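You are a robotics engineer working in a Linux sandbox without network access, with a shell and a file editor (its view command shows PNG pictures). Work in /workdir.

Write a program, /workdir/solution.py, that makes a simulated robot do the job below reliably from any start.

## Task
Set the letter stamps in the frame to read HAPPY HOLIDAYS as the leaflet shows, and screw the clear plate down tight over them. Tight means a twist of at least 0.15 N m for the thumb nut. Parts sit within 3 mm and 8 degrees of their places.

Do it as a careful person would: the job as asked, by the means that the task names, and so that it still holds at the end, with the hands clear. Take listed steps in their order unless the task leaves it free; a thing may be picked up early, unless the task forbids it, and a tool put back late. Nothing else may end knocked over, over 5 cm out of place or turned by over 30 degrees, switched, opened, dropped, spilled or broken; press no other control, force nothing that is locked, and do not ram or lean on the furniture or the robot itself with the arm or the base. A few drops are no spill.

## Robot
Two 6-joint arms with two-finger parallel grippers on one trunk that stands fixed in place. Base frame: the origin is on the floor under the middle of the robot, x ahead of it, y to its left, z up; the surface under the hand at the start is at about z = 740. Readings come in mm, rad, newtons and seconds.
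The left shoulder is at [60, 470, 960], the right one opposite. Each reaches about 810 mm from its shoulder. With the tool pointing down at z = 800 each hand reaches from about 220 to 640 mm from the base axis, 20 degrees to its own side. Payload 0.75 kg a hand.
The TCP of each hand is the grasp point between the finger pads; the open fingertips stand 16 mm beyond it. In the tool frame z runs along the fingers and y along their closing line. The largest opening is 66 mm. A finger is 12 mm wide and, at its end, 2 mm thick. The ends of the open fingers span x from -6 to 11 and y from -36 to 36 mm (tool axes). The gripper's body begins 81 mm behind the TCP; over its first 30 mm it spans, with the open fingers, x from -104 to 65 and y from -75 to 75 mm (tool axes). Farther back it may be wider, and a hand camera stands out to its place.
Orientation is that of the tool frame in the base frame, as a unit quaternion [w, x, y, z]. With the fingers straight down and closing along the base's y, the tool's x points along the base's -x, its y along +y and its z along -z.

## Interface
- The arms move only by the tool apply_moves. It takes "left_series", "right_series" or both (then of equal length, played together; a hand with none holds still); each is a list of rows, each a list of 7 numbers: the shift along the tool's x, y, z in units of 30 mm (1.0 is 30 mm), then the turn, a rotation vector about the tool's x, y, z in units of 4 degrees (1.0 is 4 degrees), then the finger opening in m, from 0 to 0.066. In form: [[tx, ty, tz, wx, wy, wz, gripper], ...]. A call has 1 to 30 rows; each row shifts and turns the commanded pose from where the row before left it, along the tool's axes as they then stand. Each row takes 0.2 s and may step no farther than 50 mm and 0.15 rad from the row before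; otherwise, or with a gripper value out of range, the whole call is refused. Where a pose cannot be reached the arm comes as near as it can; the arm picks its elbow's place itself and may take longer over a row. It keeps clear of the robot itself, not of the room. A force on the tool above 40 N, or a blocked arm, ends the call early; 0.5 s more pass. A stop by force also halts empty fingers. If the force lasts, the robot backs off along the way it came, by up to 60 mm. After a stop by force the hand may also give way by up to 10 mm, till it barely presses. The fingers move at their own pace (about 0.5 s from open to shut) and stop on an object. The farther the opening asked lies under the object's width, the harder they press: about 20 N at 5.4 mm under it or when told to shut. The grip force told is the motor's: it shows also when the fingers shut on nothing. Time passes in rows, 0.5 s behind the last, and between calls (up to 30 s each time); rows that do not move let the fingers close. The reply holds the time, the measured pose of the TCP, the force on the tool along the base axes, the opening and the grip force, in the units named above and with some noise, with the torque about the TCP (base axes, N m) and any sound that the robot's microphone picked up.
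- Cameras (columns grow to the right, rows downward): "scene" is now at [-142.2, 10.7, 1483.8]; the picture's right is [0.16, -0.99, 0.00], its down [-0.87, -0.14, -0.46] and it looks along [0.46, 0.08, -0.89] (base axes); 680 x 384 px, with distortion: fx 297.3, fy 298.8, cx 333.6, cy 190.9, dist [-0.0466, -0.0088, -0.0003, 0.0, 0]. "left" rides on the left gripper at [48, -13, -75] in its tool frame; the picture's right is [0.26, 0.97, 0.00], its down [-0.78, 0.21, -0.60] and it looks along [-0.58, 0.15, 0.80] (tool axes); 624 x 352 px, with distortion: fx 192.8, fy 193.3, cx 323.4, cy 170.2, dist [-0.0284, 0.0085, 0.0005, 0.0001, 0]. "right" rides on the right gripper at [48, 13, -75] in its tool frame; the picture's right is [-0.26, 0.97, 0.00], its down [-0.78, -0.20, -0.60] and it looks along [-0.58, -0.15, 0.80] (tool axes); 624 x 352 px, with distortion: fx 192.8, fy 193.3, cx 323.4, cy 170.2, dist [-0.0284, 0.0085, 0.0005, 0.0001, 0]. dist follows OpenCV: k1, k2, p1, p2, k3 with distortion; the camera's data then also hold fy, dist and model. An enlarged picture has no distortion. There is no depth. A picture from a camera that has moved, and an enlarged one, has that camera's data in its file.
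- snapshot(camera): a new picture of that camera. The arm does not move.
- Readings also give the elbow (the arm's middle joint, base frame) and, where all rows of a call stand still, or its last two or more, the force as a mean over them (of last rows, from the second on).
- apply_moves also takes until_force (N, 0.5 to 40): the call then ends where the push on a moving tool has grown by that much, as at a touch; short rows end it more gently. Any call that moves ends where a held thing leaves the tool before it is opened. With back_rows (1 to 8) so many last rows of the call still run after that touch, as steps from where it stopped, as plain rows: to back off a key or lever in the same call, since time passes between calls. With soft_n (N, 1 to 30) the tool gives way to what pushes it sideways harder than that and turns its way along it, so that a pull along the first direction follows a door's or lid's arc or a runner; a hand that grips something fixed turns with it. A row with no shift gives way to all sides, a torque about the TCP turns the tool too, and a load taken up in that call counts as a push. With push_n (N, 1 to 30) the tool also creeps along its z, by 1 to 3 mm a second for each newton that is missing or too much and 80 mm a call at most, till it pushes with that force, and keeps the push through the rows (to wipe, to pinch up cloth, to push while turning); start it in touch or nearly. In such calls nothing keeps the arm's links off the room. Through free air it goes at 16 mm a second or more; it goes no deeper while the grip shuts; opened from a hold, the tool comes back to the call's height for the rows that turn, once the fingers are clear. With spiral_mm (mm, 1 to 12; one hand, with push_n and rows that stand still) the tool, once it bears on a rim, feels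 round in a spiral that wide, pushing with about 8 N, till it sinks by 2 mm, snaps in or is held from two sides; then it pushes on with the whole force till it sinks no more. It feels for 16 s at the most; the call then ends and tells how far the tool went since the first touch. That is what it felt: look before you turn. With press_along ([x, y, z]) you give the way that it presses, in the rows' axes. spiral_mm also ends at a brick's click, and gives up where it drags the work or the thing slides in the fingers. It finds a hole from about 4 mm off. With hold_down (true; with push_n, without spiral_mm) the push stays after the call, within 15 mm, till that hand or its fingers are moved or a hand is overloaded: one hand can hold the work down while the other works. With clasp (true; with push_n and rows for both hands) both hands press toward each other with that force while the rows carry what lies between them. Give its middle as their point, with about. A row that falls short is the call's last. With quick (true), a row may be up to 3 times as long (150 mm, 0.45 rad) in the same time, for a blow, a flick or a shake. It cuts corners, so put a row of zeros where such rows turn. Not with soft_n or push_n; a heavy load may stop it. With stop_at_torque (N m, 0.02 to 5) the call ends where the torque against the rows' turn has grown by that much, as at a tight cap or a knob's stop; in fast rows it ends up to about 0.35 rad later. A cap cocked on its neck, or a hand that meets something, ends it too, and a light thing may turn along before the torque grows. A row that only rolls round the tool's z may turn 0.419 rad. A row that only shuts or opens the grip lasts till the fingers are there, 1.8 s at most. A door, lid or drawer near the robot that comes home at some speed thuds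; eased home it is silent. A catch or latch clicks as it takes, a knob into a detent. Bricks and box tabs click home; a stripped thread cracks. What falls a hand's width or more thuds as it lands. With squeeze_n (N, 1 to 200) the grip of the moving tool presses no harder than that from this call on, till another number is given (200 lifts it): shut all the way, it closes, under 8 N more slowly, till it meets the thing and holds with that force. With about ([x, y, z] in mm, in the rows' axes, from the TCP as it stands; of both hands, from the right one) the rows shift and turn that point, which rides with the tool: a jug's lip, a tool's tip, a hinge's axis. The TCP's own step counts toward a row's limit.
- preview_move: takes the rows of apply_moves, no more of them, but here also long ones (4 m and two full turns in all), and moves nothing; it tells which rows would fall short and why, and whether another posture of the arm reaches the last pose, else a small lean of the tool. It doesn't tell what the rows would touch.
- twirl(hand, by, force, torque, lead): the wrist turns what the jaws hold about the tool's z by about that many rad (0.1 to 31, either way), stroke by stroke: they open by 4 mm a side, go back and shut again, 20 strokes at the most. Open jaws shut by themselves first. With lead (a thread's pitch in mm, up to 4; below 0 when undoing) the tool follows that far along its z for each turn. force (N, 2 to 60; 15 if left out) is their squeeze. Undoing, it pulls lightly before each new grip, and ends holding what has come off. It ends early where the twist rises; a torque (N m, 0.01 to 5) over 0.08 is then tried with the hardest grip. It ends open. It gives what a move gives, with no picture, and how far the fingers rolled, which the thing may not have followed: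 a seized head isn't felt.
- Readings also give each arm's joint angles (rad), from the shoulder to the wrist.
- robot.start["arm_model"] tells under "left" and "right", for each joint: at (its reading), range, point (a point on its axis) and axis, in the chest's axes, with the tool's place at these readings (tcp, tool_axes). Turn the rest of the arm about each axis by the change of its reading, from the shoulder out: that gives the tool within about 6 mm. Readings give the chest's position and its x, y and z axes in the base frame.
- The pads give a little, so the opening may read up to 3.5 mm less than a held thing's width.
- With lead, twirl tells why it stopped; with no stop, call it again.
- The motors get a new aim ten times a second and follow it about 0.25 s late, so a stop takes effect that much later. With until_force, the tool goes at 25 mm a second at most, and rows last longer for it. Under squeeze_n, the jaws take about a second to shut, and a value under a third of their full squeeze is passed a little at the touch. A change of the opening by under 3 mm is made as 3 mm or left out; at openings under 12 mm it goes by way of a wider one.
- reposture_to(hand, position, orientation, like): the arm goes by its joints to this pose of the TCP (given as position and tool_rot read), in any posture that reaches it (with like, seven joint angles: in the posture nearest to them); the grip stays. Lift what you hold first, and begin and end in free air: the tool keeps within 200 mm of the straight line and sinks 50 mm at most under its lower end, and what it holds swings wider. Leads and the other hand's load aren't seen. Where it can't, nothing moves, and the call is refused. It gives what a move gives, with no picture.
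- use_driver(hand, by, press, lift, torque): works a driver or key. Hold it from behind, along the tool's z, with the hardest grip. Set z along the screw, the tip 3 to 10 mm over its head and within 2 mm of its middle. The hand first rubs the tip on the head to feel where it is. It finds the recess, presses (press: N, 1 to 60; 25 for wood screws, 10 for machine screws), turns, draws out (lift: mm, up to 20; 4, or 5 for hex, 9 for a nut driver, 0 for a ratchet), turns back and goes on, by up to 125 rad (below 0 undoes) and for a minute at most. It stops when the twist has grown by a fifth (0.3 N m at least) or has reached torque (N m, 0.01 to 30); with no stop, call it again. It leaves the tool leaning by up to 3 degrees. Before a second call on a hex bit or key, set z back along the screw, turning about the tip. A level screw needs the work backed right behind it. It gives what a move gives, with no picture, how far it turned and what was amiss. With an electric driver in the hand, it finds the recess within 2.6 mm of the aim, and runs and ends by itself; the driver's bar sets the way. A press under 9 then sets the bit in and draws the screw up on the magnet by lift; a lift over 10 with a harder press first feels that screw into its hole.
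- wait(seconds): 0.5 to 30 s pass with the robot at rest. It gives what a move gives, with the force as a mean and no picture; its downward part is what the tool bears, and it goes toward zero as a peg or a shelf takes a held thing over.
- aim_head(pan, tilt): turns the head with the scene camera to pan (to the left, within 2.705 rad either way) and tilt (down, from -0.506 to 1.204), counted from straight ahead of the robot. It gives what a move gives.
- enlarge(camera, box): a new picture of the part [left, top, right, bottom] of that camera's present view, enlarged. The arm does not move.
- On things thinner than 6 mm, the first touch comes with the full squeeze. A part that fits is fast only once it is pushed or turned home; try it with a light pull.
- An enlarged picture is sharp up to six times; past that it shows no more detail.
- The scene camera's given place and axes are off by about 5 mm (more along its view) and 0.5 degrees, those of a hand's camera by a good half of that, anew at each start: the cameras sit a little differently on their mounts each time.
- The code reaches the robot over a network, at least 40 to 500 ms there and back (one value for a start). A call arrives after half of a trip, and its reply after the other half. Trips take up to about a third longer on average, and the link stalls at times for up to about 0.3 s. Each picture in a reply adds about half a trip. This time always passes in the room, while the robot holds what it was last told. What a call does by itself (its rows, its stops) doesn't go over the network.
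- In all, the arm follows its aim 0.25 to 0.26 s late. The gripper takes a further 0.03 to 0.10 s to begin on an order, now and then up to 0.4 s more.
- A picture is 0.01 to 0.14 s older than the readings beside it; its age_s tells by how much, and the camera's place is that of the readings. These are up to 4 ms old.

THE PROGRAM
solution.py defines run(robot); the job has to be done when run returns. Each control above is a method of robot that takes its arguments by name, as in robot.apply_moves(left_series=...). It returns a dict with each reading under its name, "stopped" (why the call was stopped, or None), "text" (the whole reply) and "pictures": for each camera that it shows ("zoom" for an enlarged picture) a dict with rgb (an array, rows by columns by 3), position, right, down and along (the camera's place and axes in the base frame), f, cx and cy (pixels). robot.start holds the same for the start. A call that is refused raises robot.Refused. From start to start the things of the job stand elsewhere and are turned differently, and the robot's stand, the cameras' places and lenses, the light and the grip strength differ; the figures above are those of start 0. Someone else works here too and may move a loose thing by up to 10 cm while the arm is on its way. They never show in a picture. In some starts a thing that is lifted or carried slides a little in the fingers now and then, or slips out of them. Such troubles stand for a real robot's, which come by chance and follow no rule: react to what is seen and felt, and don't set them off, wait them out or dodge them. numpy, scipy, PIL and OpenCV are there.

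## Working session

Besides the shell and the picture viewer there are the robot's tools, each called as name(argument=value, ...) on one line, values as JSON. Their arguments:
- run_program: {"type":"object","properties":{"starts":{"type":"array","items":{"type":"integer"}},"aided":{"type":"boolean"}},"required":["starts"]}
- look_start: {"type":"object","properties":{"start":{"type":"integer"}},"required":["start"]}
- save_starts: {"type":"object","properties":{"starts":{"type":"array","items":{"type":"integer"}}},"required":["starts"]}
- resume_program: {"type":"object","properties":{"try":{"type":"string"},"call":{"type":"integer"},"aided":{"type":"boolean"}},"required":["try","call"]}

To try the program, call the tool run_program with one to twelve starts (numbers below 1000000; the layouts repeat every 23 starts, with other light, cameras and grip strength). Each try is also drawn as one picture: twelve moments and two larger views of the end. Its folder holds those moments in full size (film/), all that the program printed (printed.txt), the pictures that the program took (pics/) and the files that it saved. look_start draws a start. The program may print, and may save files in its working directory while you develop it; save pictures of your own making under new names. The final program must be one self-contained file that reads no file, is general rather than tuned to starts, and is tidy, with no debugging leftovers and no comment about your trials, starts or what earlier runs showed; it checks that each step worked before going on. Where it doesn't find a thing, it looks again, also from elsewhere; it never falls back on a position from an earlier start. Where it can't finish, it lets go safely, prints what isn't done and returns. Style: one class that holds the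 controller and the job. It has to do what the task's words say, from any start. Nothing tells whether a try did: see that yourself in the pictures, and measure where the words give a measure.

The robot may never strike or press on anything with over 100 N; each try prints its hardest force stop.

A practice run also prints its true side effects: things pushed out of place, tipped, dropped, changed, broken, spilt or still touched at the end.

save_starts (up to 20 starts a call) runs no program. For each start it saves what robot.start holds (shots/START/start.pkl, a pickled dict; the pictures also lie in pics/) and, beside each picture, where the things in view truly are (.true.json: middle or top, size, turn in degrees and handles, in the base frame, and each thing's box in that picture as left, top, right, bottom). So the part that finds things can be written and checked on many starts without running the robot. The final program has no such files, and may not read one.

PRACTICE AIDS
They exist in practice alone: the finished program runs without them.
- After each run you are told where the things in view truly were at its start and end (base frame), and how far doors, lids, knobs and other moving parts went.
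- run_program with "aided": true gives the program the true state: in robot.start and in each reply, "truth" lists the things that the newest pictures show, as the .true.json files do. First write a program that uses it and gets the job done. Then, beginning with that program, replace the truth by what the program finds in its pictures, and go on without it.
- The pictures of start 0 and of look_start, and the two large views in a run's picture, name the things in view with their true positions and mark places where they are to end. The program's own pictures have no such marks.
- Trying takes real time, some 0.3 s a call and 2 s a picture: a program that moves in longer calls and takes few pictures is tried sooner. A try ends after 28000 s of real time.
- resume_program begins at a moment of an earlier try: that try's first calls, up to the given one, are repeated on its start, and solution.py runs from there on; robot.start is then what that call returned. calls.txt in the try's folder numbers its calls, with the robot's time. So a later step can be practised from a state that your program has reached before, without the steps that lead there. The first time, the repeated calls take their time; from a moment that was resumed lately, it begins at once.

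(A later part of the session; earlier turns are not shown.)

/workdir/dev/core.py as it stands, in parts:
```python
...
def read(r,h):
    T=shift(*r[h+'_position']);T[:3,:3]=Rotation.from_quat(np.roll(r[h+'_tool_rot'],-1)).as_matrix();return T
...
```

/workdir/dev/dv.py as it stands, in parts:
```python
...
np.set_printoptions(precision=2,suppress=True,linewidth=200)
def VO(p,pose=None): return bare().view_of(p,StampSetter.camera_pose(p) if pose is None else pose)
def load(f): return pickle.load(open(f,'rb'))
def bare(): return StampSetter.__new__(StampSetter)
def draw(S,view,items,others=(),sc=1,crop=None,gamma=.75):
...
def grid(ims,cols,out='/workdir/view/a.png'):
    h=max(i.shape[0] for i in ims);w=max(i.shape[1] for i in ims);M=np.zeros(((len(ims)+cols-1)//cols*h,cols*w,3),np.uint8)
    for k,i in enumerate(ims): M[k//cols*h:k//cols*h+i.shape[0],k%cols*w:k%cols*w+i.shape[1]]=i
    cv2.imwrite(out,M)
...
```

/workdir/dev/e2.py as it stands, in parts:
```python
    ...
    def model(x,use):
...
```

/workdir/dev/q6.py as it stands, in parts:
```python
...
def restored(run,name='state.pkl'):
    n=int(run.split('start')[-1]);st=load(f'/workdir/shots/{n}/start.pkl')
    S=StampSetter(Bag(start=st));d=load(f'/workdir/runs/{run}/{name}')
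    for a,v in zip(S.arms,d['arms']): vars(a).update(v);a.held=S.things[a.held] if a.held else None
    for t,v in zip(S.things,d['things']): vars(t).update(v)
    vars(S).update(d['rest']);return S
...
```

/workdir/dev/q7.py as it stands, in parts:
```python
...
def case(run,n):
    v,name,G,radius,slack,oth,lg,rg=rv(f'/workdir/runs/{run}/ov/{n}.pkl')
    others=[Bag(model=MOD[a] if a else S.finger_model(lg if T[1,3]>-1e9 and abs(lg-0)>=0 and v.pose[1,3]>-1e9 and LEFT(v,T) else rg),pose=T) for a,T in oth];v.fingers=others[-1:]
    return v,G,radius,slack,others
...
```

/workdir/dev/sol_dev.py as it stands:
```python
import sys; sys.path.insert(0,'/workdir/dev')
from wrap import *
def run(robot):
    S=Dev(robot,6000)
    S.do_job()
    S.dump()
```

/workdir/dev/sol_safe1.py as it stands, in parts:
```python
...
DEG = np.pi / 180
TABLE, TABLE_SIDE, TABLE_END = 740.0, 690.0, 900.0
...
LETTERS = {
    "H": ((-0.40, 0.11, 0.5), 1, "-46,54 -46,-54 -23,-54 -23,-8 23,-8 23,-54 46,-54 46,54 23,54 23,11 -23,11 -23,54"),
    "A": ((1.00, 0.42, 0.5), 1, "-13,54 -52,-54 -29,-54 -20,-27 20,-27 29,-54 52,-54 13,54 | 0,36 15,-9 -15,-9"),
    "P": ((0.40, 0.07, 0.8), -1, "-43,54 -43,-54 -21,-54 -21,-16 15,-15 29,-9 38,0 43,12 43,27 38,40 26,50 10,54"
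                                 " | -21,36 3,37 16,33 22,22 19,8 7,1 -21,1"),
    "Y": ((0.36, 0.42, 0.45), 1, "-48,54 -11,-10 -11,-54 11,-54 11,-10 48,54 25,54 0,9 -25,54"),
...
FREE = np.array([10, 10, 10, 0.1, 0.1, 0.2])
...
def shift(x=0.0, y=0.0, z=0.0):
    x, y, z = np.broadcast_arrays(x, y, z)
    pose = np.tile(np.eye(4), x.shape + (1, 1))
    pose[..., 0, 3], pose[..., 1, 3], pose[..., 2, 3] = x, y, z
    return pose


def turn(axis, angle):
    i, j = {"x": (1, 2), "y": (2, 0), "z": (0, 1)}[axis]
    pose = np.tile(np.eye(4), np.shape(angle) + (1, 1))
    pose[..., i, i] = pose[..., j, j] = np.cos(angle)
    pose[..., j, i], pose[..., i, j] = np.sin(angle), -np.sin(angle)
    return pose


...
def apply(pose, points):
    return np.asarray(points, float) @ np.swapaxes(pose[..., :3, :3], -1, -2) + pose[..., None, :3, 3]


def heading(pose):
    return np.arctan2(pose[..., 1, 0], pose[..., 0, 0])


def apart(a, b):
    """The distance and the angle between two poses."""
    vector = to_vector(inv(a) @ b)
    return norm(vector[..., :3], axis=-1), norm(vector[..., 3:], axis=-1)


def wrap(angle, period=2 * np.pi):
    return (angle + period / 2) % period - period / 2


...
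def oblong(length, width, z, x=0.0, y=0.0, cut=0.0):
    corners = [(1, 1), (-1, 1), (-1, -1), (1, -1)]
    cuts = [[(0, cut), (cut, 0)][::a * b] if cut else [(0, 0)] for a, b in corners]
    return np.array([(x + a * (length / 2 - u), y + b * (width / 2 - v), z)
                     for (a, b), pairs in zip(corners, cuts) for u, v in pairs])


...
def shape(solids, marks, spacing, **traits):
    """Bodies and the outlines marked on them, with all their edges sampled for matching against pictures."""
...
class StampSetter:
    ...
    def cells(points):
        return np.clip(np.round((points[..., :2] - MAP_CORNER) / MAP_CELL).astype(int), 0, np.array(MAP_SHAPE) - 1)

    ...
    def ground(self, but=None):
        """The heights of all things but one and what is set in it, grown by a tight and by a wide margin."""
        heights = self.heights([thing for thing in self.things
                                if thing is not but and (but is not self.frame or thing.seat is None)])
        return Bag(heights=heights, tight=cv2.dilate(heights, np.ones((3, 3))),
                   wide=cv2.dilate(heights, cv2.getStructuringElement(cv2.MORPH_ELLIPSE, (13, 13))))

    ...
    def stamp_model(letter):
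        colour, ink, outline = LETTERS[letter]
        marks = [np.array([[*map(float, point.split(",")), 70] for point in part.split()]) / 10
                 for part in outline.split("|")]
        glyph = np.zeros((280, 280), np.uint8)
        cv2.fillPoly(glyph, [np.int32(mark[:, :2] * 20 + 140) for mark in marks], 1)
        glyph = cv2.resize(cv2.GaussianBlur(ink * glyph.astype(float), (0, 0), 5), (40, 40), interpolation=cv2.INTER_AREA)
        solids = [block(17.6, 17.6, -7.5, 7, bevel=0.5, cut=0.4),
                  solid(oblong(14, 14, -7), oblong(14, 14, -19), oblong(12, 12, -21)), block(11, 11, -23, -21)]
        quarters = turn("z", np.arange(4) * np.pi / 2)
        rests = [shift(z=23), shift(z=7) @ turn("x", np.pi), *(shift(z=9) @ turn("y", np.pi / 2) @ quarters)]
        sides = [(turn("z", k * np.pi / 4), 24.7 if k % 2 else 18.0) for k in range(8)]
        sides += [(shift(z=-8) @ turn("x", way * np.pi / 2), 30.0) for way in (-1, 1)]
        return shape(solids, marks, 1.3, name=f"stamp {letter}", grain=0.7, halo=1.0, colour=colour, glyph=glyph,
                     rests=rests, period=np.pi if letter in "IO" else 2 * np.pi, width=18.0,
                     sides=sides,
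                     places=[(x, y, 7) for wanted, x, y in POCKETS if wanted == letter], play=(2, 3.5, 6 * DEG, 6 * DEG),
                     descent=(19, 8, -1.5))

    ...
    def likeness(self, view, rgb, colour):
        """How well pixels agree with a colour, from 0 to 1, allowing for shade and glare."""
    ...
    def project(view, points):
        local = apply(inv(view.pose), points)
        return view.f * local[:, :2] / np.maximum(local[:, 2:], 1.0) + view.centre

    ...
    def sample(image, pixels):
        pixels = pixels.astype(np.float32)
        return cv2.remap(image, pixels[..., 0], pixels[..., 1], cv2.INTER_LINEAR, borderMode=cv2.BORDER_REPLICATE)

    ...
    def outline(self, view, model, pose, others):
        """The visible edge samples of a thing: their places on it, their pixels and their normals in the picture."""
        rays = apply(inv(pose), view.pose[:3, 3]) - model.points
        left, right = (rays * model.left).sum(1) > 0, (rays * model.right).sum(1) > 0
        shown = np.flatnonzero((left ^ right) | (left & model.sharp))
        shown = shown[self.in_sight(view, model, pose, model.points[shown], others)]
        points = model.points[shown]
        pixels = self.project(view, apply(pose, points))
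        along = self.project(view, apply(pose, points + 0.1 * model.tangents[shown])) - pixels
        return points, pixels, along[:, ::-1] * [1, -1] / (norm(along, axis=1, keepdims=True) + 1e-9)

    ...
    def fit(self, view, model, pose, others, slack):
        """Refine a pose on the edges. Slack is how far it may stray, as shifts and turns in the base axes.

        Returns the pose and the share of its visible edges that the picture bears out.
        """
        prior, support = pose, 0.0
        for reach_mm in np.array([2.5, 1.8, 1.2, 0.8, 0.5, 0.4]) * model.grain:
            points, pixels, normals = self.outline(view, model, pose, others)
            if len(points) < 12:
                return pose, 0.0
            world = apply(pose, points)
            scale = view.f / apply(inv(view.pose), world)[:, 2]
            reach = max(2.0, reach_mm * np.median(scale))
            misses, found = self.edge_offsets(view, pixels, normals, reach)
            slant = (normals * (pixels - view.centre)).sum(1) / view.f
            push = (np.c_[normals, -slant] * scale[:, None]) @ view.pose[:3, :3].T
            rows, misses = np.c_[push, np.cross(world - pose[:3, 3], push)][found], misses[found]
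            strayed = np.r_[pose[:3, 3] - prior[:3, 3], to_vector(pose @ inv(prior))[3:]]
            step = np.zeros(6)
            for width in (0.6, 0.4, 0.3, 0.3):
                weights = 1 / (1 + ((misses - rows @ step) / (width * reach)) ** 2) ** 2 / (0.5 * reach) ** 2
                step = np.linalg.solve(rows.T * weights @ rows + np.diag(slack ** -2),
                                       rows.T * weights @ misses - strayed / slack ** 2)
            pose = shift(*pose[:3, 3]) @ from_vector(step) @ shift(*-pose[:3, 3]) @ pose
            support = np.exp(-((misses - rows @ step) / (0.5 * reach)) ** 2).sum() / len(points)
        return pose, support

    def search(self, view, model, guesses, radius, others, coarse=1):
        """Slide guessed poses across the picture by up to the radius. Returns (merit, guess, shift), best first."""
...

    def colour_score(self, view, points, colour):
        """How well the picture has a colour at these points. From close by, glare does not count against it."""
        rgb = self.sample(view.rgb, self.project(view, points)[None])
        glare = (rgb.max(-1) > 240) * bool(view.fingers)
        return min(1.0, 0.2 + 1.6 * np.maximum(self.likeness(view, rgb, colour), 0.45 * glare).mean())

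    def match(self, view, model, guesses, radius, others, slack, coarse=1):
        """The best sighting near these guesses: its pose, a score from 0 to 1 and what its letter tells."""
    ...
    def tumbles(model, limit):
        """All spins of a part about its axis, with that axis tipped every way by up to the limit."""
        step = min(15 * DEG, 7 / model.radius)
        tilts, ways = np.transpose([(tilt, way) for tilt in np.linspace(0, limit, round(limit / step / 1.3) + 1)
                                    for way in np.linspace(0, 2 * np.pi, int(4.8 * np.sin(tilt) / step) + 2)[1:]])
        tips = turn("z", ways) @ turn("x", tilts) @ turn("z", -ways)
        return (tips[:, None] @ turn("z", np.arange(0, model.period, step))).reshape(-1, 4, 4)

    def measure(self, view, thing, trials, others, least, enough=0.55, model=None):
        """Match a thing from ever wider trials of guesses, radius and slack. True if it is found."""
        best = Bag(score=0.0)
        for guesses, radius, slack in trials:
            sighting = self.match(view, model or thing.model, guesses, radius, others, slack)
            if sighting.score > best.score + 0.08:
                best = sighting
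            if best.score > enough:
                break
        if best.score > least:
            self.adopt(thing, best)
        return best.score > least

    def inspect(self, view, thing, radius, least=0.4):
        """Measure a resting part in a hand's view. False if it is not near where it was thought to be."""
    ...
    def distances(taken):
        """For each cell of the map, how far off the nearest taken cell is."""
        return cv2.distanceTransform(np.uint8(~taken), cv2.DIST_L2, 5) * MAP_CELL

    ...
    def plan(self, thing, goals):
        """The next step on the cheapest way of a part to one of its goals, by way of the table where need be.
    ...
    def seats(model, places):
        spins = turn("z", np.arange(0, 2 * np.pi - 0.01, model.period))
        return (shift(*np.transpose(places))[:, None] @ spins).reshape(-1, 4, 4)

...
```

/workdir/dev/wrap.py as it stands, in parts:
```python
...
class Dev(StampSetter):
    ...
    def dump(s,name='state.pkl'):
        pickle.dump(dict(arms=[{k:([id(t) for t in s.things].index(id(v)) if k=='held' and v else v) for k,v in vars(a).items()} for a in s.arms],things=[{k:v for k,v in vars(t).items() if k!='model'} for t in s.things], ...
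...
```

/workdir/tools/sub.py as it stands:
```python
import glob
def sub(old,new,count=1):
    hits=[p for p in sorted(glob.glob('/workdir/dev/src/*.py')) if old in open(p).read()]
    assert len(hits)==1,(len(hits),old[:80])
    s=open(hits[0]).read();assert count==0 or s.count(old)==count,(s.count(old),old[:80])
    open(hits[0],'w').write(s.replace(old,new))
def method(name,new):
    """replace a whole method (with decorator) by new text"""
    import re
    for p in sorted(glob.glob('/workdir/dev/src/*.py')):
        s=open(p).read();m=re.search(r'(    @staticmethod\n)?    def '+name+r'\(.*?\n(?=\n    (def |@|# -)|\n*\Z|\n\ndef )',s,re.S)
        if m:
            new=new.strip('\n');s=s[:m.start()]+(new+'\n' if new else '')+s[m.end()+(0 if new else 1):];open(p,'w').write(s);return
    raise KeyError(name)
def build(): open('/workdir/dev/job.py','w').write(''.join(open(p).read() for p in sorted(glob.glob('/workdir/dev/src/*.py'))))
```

View /workdir/view/a.png

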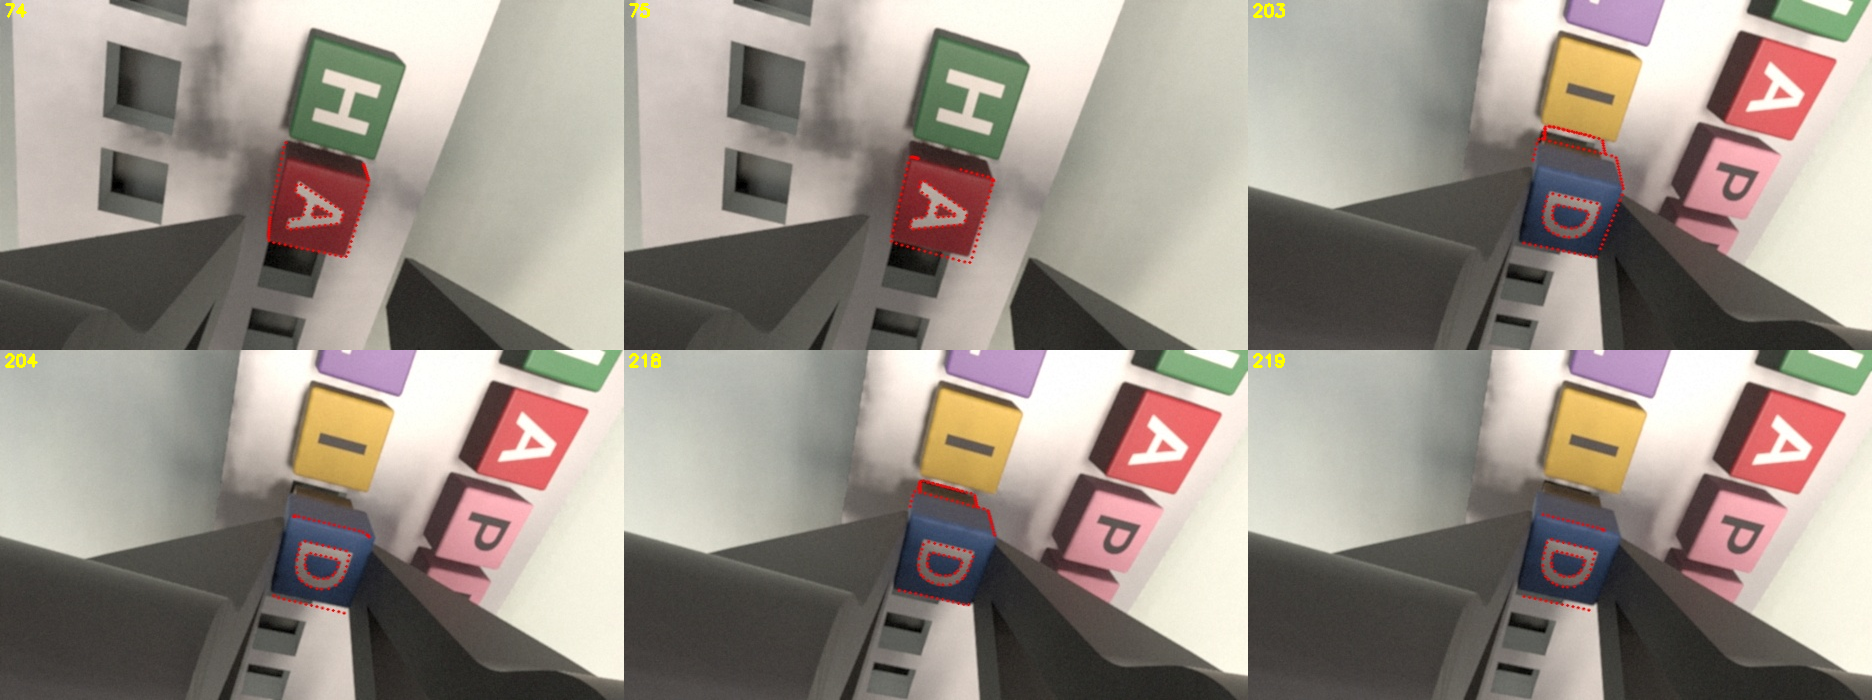

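```bash
cd /workdir/dev; cat > r1.py <<'E'
from dv import *
import re,q7
from q7 import case
S=bare()
def collect(runs):
    out=[]
    for run in runs:
        L=open(f'/workdir/runs/{run}/log.txt').read().split('\n');last=None
        for i,l in enumerate(L):
            g=re.search(r'^\[(\d+) .* m(\d+) stamp (\w) (0\.\d+) \[([^\]]*)\] y(\S+) t(\S+) ',l)
            if not g: continue
            key=(g[1],g[3])
            if key==last: continue
            last=key
            nxt=next(x for x in L[i+1:] if not re.search(r' m\d+ stamp',x))
            kind='grip' if ' grip ' in nxt else 'seat' if 'SEAT' in nxt else 'rest'
            if float(g[4])>.38 and float(g[7])<12: out.append((run,int(g[2]),g[3],float(g[4]),kind))
    return out
if __name__=='__main__':
    C=collect([f'028_start{i}' for i in range(4,10)]+['026_start2','026_start3','026_start10','026_start11'])
    import collections;print(len(C),collections.Counter(c[4] for c in C),np.percentile([c[3] for c in C],[2,5,10,25,50,75]))
    rng=np.random.default_rng(0)
    low=[c for c in C if c[3]<.58];hi=[c for c in C if c[3]>=.58]
    sel=low[:70]+[hi[i] for i in rng.choice(len(hi),90,replace=False)]
    print(len(low));pickle.dump(sel,open('r1.pkl','wb'))
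E
python3 r1.py
```

```text
755 Counter({'grip': 446, 'rest': 188, 'seat': 121}) [0.53 0.59 0.65 0.71 0.78 0.84]
34
```

```bash
cd /workdir/dev; cat > r2.py <<'E'
from dv import *
import q7,sys,job,inspect,textwrap
from q7 import case
cv2.setNumThreads(1)
var=sys.argv[1]
src=inspect.getsource(StampSetter)
if 'm' in var: src=src.replace('return shape(solids, marks, 1.3,','return shape(solids, marks + [oblong(17.6, 17.6, 6.5)], 1.3,')
if 'w' in var:
    src=src.replace("return points, pixels, along[:, ::-1] * [1, -1] / (norm(along, axis=1, keepdims=True) + 1e-9)","self.L=norm(along,axis=1)*10*apply(inv(view.pose)@pose,points)[:,2]/view.f\n        return points, pixels, along[:, ::-1] * [1, -1] / (norm(along, axis=1, keepdims=True) + 1e-9)")
    src=src.replace("support = np.exp(-((misses - rows @ step) / (0.5 * reach)) ** 2).sum() / len(points)","support = np.exp(-((misses - rows @ step) / (0.5 * reach)) ** 2) @ self.L[found] / (self.L.sum()+%d)"%(15 if 'p' in var else 0))
ns=dict(vars(job));exec(src,ns);K=ns['StampSetter'];S=K.__new__(K)
MOD={l:S.stamp_model(l) for l in LETTERS};R=[]
for run,n,l,sc,kind in load('r1.pkl'):
    v,G,radius,slack,others=case(run,n);m=MOD[l]
    a=S.match(v,m,G,radius,others,slack)
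    if not a.score: R.append((run,n,kind,0,0,0,0));continue
    T=a.pose@S.tumbles(m,40*DEG);T=T[(apart(a.pose,T)[1]>12*DEG)&(abs(wrap(heading(inv(a.pose)@T)))<20*DEG)]
    best=0,0
    for part in np.array_split(T,4):
        b=S.match(v,m,part,8,others,FREE)
        if b.score>best[0] and apart(a.pose,b.pose)[1]>10*DEG: best=b.score,apart(a.pose,b.pose)[1]/DEG
    R.append((run,n,kind,a.score,*best,np.arccos(a.pose[2,2])/DEG))
pickle.dump(R,open(f'r2_{var}.pkl','wb'))
A=np.array([r[3:] for r in R]);k=np.array([r[2] for r in R])
print(var,'true',np.percentile(A[:,0],[0,5,25,50]),'margin',np.percentile(A[:,0]-A[:,1],[0,2,5,10,25,50]),'bad',(A[:,1]>A[:,0]).sum(),(A[:,1]>A[:,0]+.08).sum(),'tilt',[np.percentile(A[k==x,3],[50,90]) for x in('seat','rest','grip')])
E
(python3 r2.py - ; python3 r2.py w) & (python3 r2.py m; python3 r2.py mw) ; wait
```

```text
- true [0.43 0.48 0.57 0.72] margin [-0.23 -0.15 -0.09  0.    0.1   0.22] bad 12 7 tilt [array([1.63, 2.18]), array([0.56, 1.99]), array([0.82, 2.12])]
m true [0.35 0.44 0.59 0.72] margin [-0.37 -0.11 -0.02  0.05  0.15  0.24] bad 7 6 tilt [array([2.07, 4.65]), array([0.57, 1.91]), array([0.8 , 2.11])]
w true [0.43 0.47 0.57 0.71] margin [-0.27 -0.15 -0.06  0.02  0.1   0.21] bad 11 5 tilt [array([1.63, 2.36]), array([0.56, 1.99]), array([0.82, 2.12])]
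mw true [0.34 0.45 0.59 0.71] margin [-0.41 -0.08 -0.05  0.04  0.15  0.24] bad 9 3 tilt [array([2.07, 4.65]), array([0.57, 1.91]), array([0.8 , 2.11])]
```

```bash
cd /workdir/dev; cat > r3.py <<'E'
from dv import *
R={v:load(f'r2_{v}.pkl') for v in sys.argv[1:]}
for i,r in enumerate(next(iter(R.values()))):
    if any(x[i][4]>x[i][3]-.0 or x[i][6]>4 for x in R.values()): print(r[:3],*[f"| {x[i][3]:.2f} {x[i][4]:.2f} a{x[i][5]:.0f} t{x[i][6]:.1f}" for x in R.values()])
E
python3 r3.py - m w mw
```

```text
('028_start4', 74, 'seat') | 0.53 0.65 a19 t0.5 | 0.65 0.60 a12 t5.4 | 0.50 0.59 a19 t0.5 | 0.61 0.61 a15 t5.4
('028_start4', 153, 'seat') | 0.51 0.56 a18 t1.6 | 0.44 0.34 a31 t1.2 | 0.49 0.32 a40 t1.6 | 0.45 0.35 a31 t1.2
('028_start4', 202, 'grip') | 0.45 0.63 a23 t3.4 | 0.50 0.63 a23 t0.3 | 0.44 0.63 a23 t3.4 | 0.50 0.57 a23 t0.3
('028_start4', 208, 'grip') | 0.52 0.75 a22 t2.7 | 0.35 0.72 a21 t0.9 | 0.47 0.74 a22 t2.7 | 0.34 0.75 a21 t0.9
('028_start4', 217, 'grip') | 0.55 0.65 a24 t3.4 | 0.40 0.65 a23 t1.9 | 0.57 0.63 a24 t3.4 | 0.39 0.64 a23 t1.9
('028_start4', 223, 'grip') | 0.51 0.50 a19 t2.9 | 0.61 0.54 a12 t3.6 | 0.49 0.54 a16 t2.9 | 0.61 0.58 a18 t3.6
('028_start4', 231, 'grip') | 0.49 0.55 a22 t0.3 | 0.43 0.52 a24 t0.6 | 0.48 0.53 a22 t0.3 | 0.43 0.49 a24 t0.6
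('028_start5', 126, 'grip') | 0.52 0.25 a22 t4.2 | 0.54 0.43 a17 t1.3 | 0.52 0.34 a18 t4.2 | 0.52 0.49 a17 t1.3
('028_start7', 157, 'grip') | 0.45 0.55 a25 t0.8 | 0.47 0.56 a23 t0.5 | 0.45 0.53 a25 t0.8 | 0.47 0.56 a23 t0.5
('026_start2', 131, 'rest') | 0.51 0.63 a15 t2.0 | 0.49 0.24 a34 t1.5 | 0.51 0.60 a15 t2.0 | 0.50 0.25 a34 t1.5
('026_start10', 98, 'grip') | 0.43 0.64 a20 t2.7 | 0.40 0.30 a38 t2.7 | 0.43 0.66 a20 t2.7 | 0.39 0.31 a21 t2.7
('028_start6', 127, 'seat') | 0.82 0.46 a38 t3.2 | 0.81 0.52 a37 t4.2 | 0.80 0.46 a38 t3.2 | 0.81 0.52 a37 t4.2
('028_start4', 169, 'grip') | 0.68 0.70 a19 t1.3 | 0.70 0.63 a20 t2.4 | 0.72 0.69 a19 t1.3 | 0.74 0.64 a20 t2.4
('026_start10', 111, 'seat') | 0.69 0.63 a19 t1.4 | 0.76 0.55 a33 t5.7 | 0.69 0.65 a18 t1.3 | 0.74 0.55 a33 t5.7
('026_start10', 77, 'grip') | 0.72 0.77 a17 t1.5 | 0.75 0.43 a29 t1.5 | 0.71 0.77 a17 t1.5 | 0.74 0.46 a29 t1.5
('028_start4', 174, 'grip') | 0.56 0.54 a25 t1.3 | 0.54 0.62 a20 t1.8 | 0.55 0.50 a25 t1.3 | 0.54 0.62 a20 t1.8
('028_start7', 114, 'grip') | 0.65 0.59 a19 t0.1 | 0.58 0.56 a23 t1.8 | 0.59 0.58 a19 t0.1 | 0.53 0.56 a20 t1.8
('028_start4', 195, 'seat') | 0.63 0.66 a17 t2.1 | 0.64 0.66 a16 t3.6 | 0.58 0.63 a18 t2.5 | 0.61 0.66 a16 t3.6
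('028_start8', 46, 'grip') | 0.75 0.72 a25 t1.4 | 0.67 0.65 a21 t1.1 | 0.74 0.69 a25 t1.4 | 0.65 0.65 a21 t1.1
```

```bash
cd /workdir/dev; cat > r4.py <<'E'
from dv import *
from q7 import case
class K(StampSetter):
    def fit(s,*a): r=super().fit(*a);s.rec.append([r[0],r[1]]);return r
    def colour_score(s,*a): r=super().colour_score(*a);s.rec[-1].append(r);return r
    def read_letter(s,*a): r=super().read_letter(*a);s.rec[-1].append(r[0].max() if r else .6);return r
S=K.__new__(K);MOD={l:S.stamp_model(l) for l in LETTERS};R=load('r2_-.pkl');ims=[]
def comp(p): return next(np.round(x[1:],2) for x in S.rec if x[0] is p.pose)
for (run,n,l,sc,kind),r in zip(load('r1.pkl'),R):
    if r[4]<r[3]: continue
    v,G,radius,slack,others=case(run,n);m=MOD[l];S.rec=[]
    a=S.match(v,m,G,radius,others,slack)
    T=a.pose@S.tumbles(m,40*DEG);T=T[(apart(a.pose,T)[1]>12*DEG)&(abs(wrap(heading(inv(a.pose)@T)))<20*DEG)]
    b=max((b for b in(S.match(v,m,p,8,others,FREE) for p in np.array_split(T,4)) if b.score and apart(a.pose,b.pose)[1]>10*DEG),key=lambda b:b.score)
    print(run,n,l,kind,comp(a),comp(b),len(S.outline(v,m,a.pose,others)[0]),len(S.outline(v,m,b.pose,others)[0]))
    k=30*norm(v.pose[:3,3]-a.pose[:3,3])/v.f/30;sc=7*k
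    ims+=[draw(S,v,[(m,x.pose)],others,sc=sc,crop=250) for x in(a,b)]
grid(ims,8)
E
python3 r4.py
```

```text
028_start4 74 A seat [0.53 1.   0.95] [0.65 1.   0.96] 102 108
028_start4 153 H seat [0.68 0.74 0.98] [0.56 1.   0.89] 94 90
028_start4 202 D grip [0.63 0.72 0.83] [0.63 1.   0.81] 119 83
028_start4 208 D grip [0.52 1.   0.93] [0.75 1.   0.96] 78 120
028_start4 217 D grip [0.67 0.82 0.84] [0.65 1.   0.83] 122 76
028_start4 231 D grip [0.71 0.68 0.88] [0.55 1.   0.85] 124 78
028_start7 157 S grip [0.67 0.67 0.92] [0.58 0.95 0.86] 118 77
026_start2 131 D rest [0.85 0.6  0.96] [0.63 1.   0.96] 123 96
026_start10 98 L grip [0.71 0.62 0.75] [0.67 1.   0.75] 101 63
028_start4 169 L grip [0.68 1.   0.89] [0.7  0.99 0.88] 91 57
026_start10 77 H grip [0.87 0.83 0.97] [0.77 1.   0.97] 88 89
028_start4 195 I seat [0.63 1.   0.88] [0.66 1.   0.94] 66 71
```

View /workdir/view/a.png

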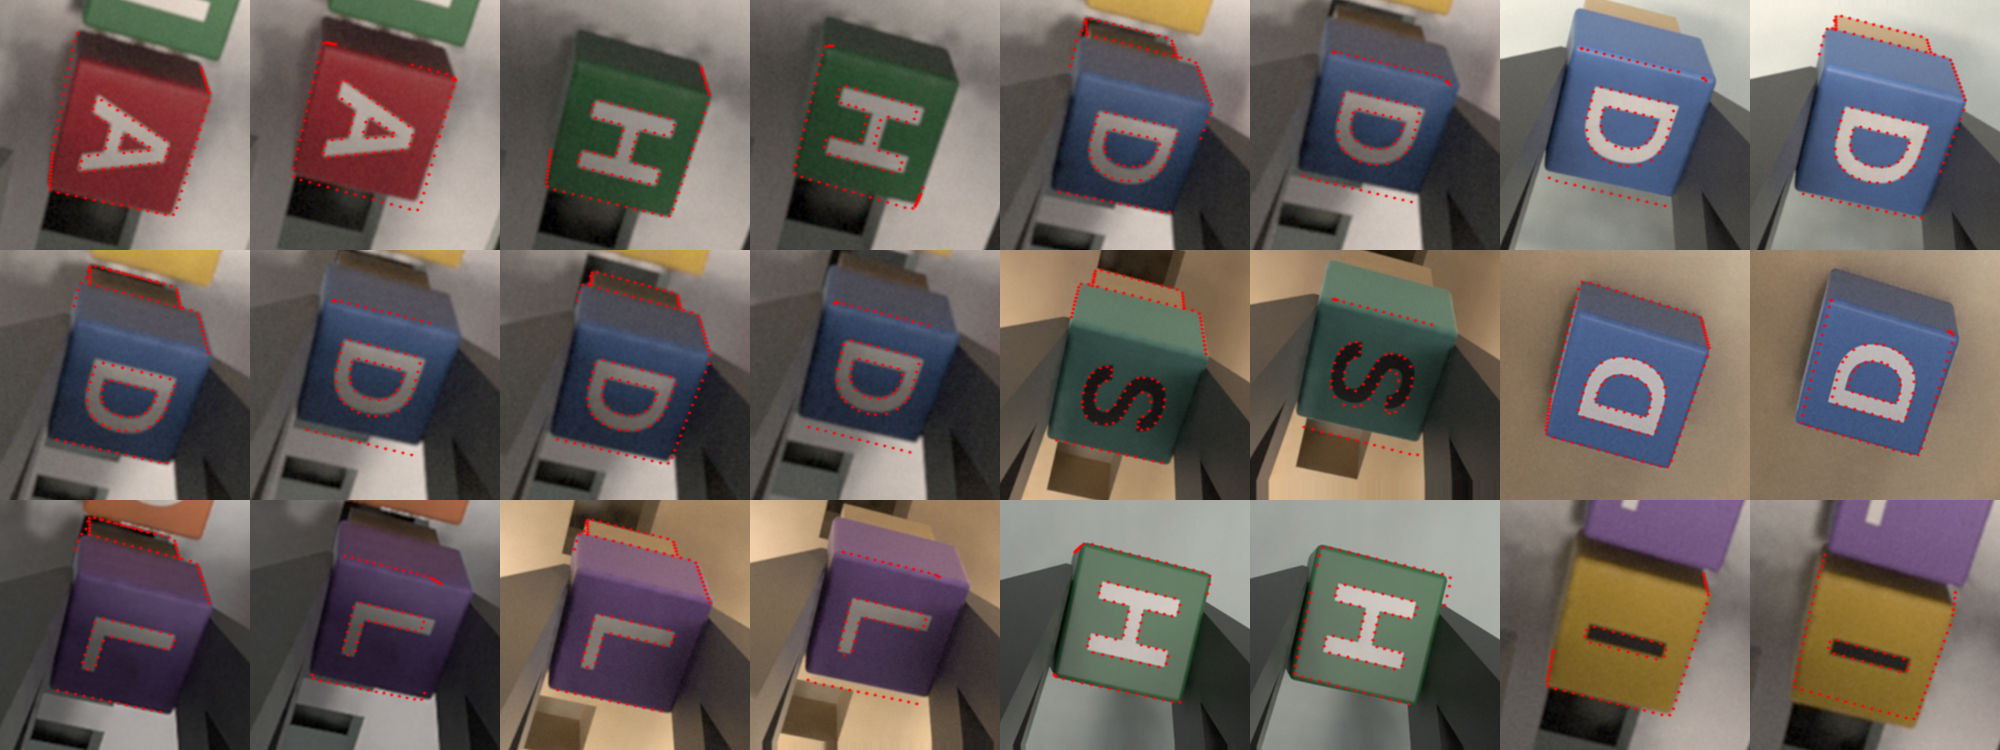

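```bash
cd /workdir; cat > /tmp/e.py <<'E'
import sys; sys.path.insert(0,'/workdir/tools')
from sub import *
method('colour_score','''
    def colour_score(self, view, points, colour):
        """How well the picture has a colour at these points. From close by, glare and tinted sides do not count against it."""
        rgb = self.sample(view.rgb, self.project(view, points)[None])
        glare, gain = (0.3 * (rgb.max(-1) > 240), 2.5) if view.fingers else (0, 1.6)
        return min(1.0, 0.2 + gain * np.maximum(self.likeness(view, rgb, colour), glare).mean())
''')
sub("if sighting.score > best.score + 0.08:","if sighting.score > best.score + 0.13:")
build()
E
python3 /tmp/e.py; cd dev; python3 r2.py - & cat > r5.py <<'E'
from dv import *
import re
from q7 import case
cv2.setNumThreads(1)
S=bare()
for letter in 'OIH':
  m=S.stamp_model(letter);bareM=shape(m.solids,[],1.0,grain=.7);out=[];ims=[]
  for run in [f'028_start{i}' for i in range(4,10)]+[f'026_start{i}' for i in (2,3,4,5,6,7,10,11)]:
    seen=0
    for l in open(f'/workdir/runs/{run}/log.txt'):
        g=re.search(r' m(\d+) stamp '+letter+r' (0\.\d+) \[([^\]]*)\] y(\S+) t(\S+) .*TRUE \[([^\]]*)\] (\S+)',l)
        if not g or float(g[2])<.7 or float(g[5])>4 or seen>4: continue
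        if norm(np.array(eval(g[3]))[:2]-eval(g[6])[:2])>6: continue
        d=abs(wrap((float(g[4])-float(g[7]))*DEG))/DEG
        if 8<d<172: continue
        seen+=1
        v,G,radius,slack,others=case(run,int(g[1]));a=S.match(v,m,G,radius,others,slack)
        if not a.score: continue
        T=a.pose if abs(wrap(heading(a.pose)-float(g[7])*DEG))<1 else a.pose@turn('z',np.pi)
        st=(np.arange(220)-109.5)*.1;face=np.stack([*np.meshgrid(st,-st),np.full((220,220),7.)],-1).reshape(-1,3)
        im=S.sample(v.rgb,S.project(v,apply(T,face)).reshape(220,220,2)).astype(np.float32);ims.append(im/im[40:180,40:180].mean()*110)
        B,s=S.fit(v,bareM,T,others,np.array([3,3,.3,.003,.003,.01]));e=apply(inv(T),v.pose[:3,3])[0]
        out.append([*(inv(T)@B)[:2,3],*e[:2]/norm(e)])
  out=np.array(out);print(letter,len(out),out[:,:2].mean(0),out[:,:2].std(0),'view',out[:,2:].mean(0),out[:,2:].std(0))
  for k in(0,1): print('  fit',np.linalg.lstsq(np.c_[np.ones(len(out)),out[:,2+k]],out[:,k],rcond=None)[0])
  M=np.mean(ims,0);globals().setdefault('A',[]).extend([np.uint8(np.clip(x,0,255))[...,::-1] for x in(M,128+2*(M-M[::-1,::-1]))])
grid([cv2.resize(a,None,fx=1.5,fy=1.5) for a in A],6)
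E
python3 r5.py; wait
```

```text
O 37 [-0.01 -0.  ] [0.05 0.03] view [ 0.06 -0.03] [0.54 0.16]
  fit [-0.01 -0.06]
  fit [-0.   -0.15]
I 27 [0. 0.] [0.02 0.02] view [-0.02 -0.01] [0.42 0.12]
  fit [ 0.   -0.01]
  fit [ 0.   -0.05]
H 50 [-0. -0.] [0.05 0.04] view [-0.03  0.07] [0.43 0.18]
  fit [-0.01 -0.08]
  fit [ 0.01 -0.13]
- true [0.51 0.54 0.68 0.74] margin [-0.23 -0.05  0.    0.06  0.12  0.23] bad 6 2 tilt [array([1.63, 2.18]), array([0.56, 2.01]), array([0.82, 2.12])]
```

View /workdir/view/a.png

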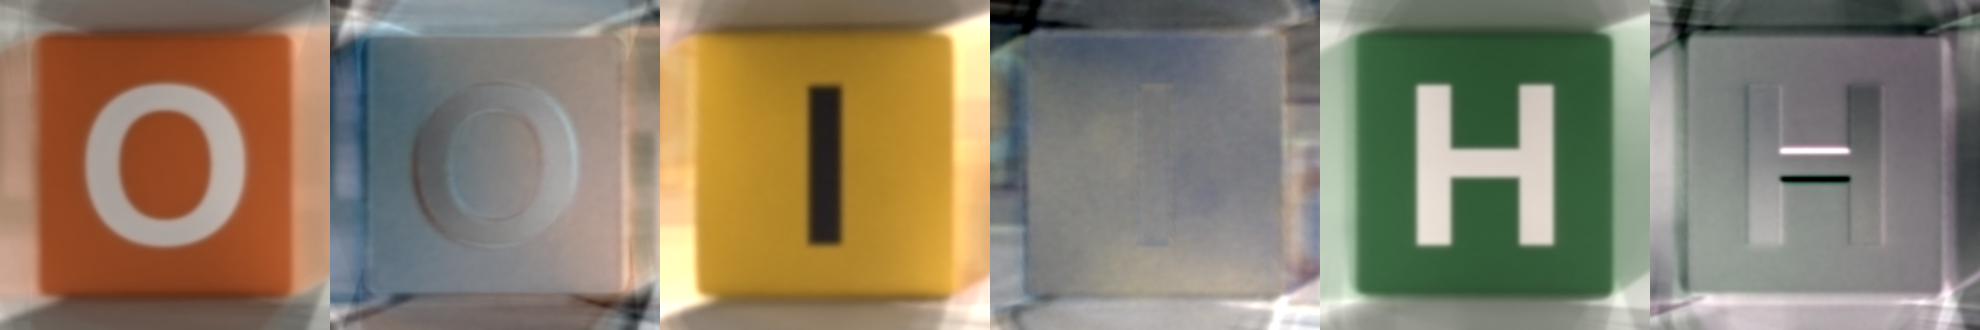

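```bash
cd /workdir/dev; cat q6.py | head -30; ls ../runs/028_start6/state*.pkl | tr '\n' ' '
```

```text
from dv import *
import sys
def restored(run,name='state.pkl'):
    n=int(run.split('start')[-1]);st=load(f'/workdir/shots/{n}/start.pkl')
    S=StampSetter(Bag(start=st));d=load(f'/workdir/runs/{run}/{name}')
    for a,v in zip(S.arms,d['arms']): vars(a).update(v);a.held=S.things[a.held] if a.held else None
    for t,v in zip(S.things,d['things']): vars(t).update(v)
    vars(S).update(d['rest']);return S
if __name__=='__main__':
  for run,name in (('026_start4','stamp Y'),('026_start5','stamp O')):
    S=restored(run);p=[t for t in S.stamps if t.model.name==name and abs(t.pose[2,2])<.5][0]
    print(p.pose[:3,3],p.pose[:3,2],S.frame.pose[:3,3])
    for fr in (0,1):
        if fr: S.frame.pose=shift(340,45,757.5)@turn('z',np.pi/2)
        t=time.time();st=S.plan(p,S.frame.pose@S.seats(p.model,p.model.places[:1]))
        print(st and (st.arm.name,st.width,st.cost,np.arccos(-st.pose[2,2])/DEG,S.solve(st.arm,st.pose)),time.time()-t)
../runs/028_start6/state.pkl ../runs/028_start6/state0.pkl ../runs/028_start6/state160.pkl ../runs/028_start6/state182.pkl ../runs/028_start6/state205.pkl ../runs/028_start6/state239.pkl ../runs/028_start6/state277.pkl ../runs/028_start6/state300.pkl ../runs/028_start6/state322.pkl ../runs/028_start6/state347.pkl ../runs/028_start6/state368.pkl ../runs/028_start6/state388.pkl ../runs/028_start6/state411.pkl ../runs/028_start6/state434.pkl ../runs/028_start6/state471.pkl ../runs/028_start6/state492.pkl ../runs/028_start6/state502.pkl ../runs/028_start6/state523.pkl ../runs/028_start6/state621.pkl ../runs/028_start6/state82.pkl 
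```

```bash
cd /workdir/dev; cat > r6.py <<'E'
from q6 import *
cv2.setNumThreads(1)
rng=np.random.default_rng(1);kind=sys.argv[1]
S=restored('028_start6','state523.pkl' if kind=='nut' else 'state322.pkl')
p=S.nuts[0] if kind=='nut' else next(t for t in S.stamps if t.seat is None and t.model.name=='stamp D');m=p.model
goals=S.frame.pose@S.seats(m,m.places[:1]);g=S.ground(p)
for it in range(16):
    while 1:
        x,y=rng.uniform(230,620),rng.uniform(-400,450)
        if S.distances(g.heights>TABLE)[tuple(S.cells(np.array([x,y])))]>25: break
    r=1+it%2 if kind=='nut' else 1+it%5
    p.pose=shift(x,y,TABLE)@turn('z',rng.uniform(0,6.3))@m.rests[r];p.seat=None;out=[]
    for k in range(5):
        st=S.plan(p,goals)
        if not st: out.append('NOPICK');break
        a=st.arm;a.held,a.grip=p,inv(st.pose)@p.pose;S.reply=dict(S.reply);S.reply[a.name+'_finger_gap']=st.width-1
        s2=S.plan(p,goals);a.held=None
        if not s2: out.append('NOPUT');break
        out.append(f"{a.name[0]} w{st.width:.0f} l{np.arccos(-st.pose[2,2])/DEG:.0f}>{np.arccos(-(s2.pose@inv(a.grip))[2,2])/DEG:.0f} t{np.arccos(np.clip(s2.pose[2,2],-1,1))/DEG:.0f}");p.pose=s2.pose
        if s2.final: out.append('OK');break
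    print(kind,r,int(x),int(y),*out,sep=' | ')
E
python3 r6.py nut > /tmp/a.txt & python3 r6.py stamp > /tmp/b.txt; wait; cat /tmp/a.txt /tmp/b.txt
```

```text
nut | 1 | 429 | 407 | l w25 l40>50 t90 | l w25 l10>10 t90 | r w25 l40>50 t0 | OK
nut | 2 | 395 | 303 | l w25 l10>10 t90 | r w25 l40>50 t0 | OK
nut | 1 | 444 | -376 | r w25 l40>50 t90 | r w25 l40>50 t0 | OK
nut | 2 | 439 | -119 | r w25 l40>50 t0 | OK
nut | 1 | 309 | -177 | r w25 l0>0 t180 | r w25 l40>50 t90 | r w25 l40>50 t0 | OK
nut | 2 | 612 | 417 | l w25 l50>40 t0 | r w25 l10>10 t0 | OK
nut | 1 | 441 | -164 | r w25 l0>0 t180 | r w25 l40>50 t90 | r w25 l40>50 t0 | OK
nut | 2 | 608 | 38 | NOPICK
nut | 1 | 245 | 49 | r w25 l20>20 t180 | r w25 l40>50 t90 | r w25 l40>50 t0 | OK
nut | 2 | 254 | 145 | l w25 l20>20 t90 | l w25 l40>50 t0 | OK
nut | 1 | 461 | -178 | r w25 l0>0 t180 | r w25 l40>50 t90 | r w25 l40>50 t0 | OK
nut | 2 | 428 | 34 | r w25 l40>50 t0 | OK
nut | 1 | 287 | 296 | l w25 l40>50 t90 | l w25 l10>10 t90 | r w25 l40>50 t0 | OK
nut | 2 | 261 | 326 | l w25 l40>50 t0 | OK
nut | 1 | 571 | 1 | r w25 l40>40 t180 | r w25 l40>50 t90 | r w25 l40>50 t0 | OK
nut | 2 | 232 | 148 | l w30 l50>50 t90 | r w25 l40>50 t0 | OK
stamp | 1 | 429 | 407 | l w18 l40>50 t90 | r w18 l50>40 t0 | l w18 l0>0 t0 | OK
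stamp | 2 | 395 | 303 | l w18 l0>0 t90 | l w18 l50>40 t0 | l w18 l0>0 t0 | OK
stamp | 3 | 444 | -376 | r w18 l50>40 t0 | l w18 l0>0 t0 | OK
stamp | 4 | 439 | -119 | r w18 l50>40 t0 | l w18 l0>0 t0 | OK
stamp | 5 | 309 | -177 | r w18 l40>50 t0 | l w18 l0>0 t0 | OK
stamp | 1 | 612 | 417 | l w18 l10>10 t180 | r w18 l50>40 t90 | r w18 l50>40 t0 | l w18 l0>0 t0 | OK
stamp | 2 | 441 | -164 | r w18 l0>0 t90 | r w18 l50>40 t0 | l w18 l0>0 t0 | OK
stamp | 3 | 608 | 38 | l w30 l40>40 t90 | l w18 l50>40 t0 | l w18 l0>0 t0 | OK
stamp | 4 | 245 | 49 | l w18 l20>20 t90 | l w18 l50>40 t0 | l w18 l0>0 t0 | OK
stamp | 5 | 254 | 145 | r w18 l40>50 t0 | l w18 l0>0 t0 | OK
stamp | 1 | 461 | -178 | r w18 l50>40 t90 | r w18 l50>40 t0 | l w18 l0>0 t0 | OK
stamp | 2 | 428 | 34 | r w18 l50>40 t0 | l w18 l0>0 t0 | OK
stamp | 3 | 287 | 296 | l w18 l10>10 t90 | l w18 l50>40 t0 | l w18 l0>0 t0 | OK
stamp | 4 | 261 | 326 | l w23 l40>54 t0 | l w18 l0>0 t0 | OK
stamp | 5 | 571 | 1 | l w18 l50>40 t0 | l w18 l0>0 t0 | OK
stamp | 1 | 232 | 148 | l w18 l20>20 t180 | r w18 l50>40 t90 | r w18 l50>40 t0 | l w18 l0>0 t0 | OK
```

```bash
cd /workdir; sed -i 's/6000/9000/' dev/sol_dev.py; cp dev/sol_dev.py solution.py
```

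```text
(no output)
```

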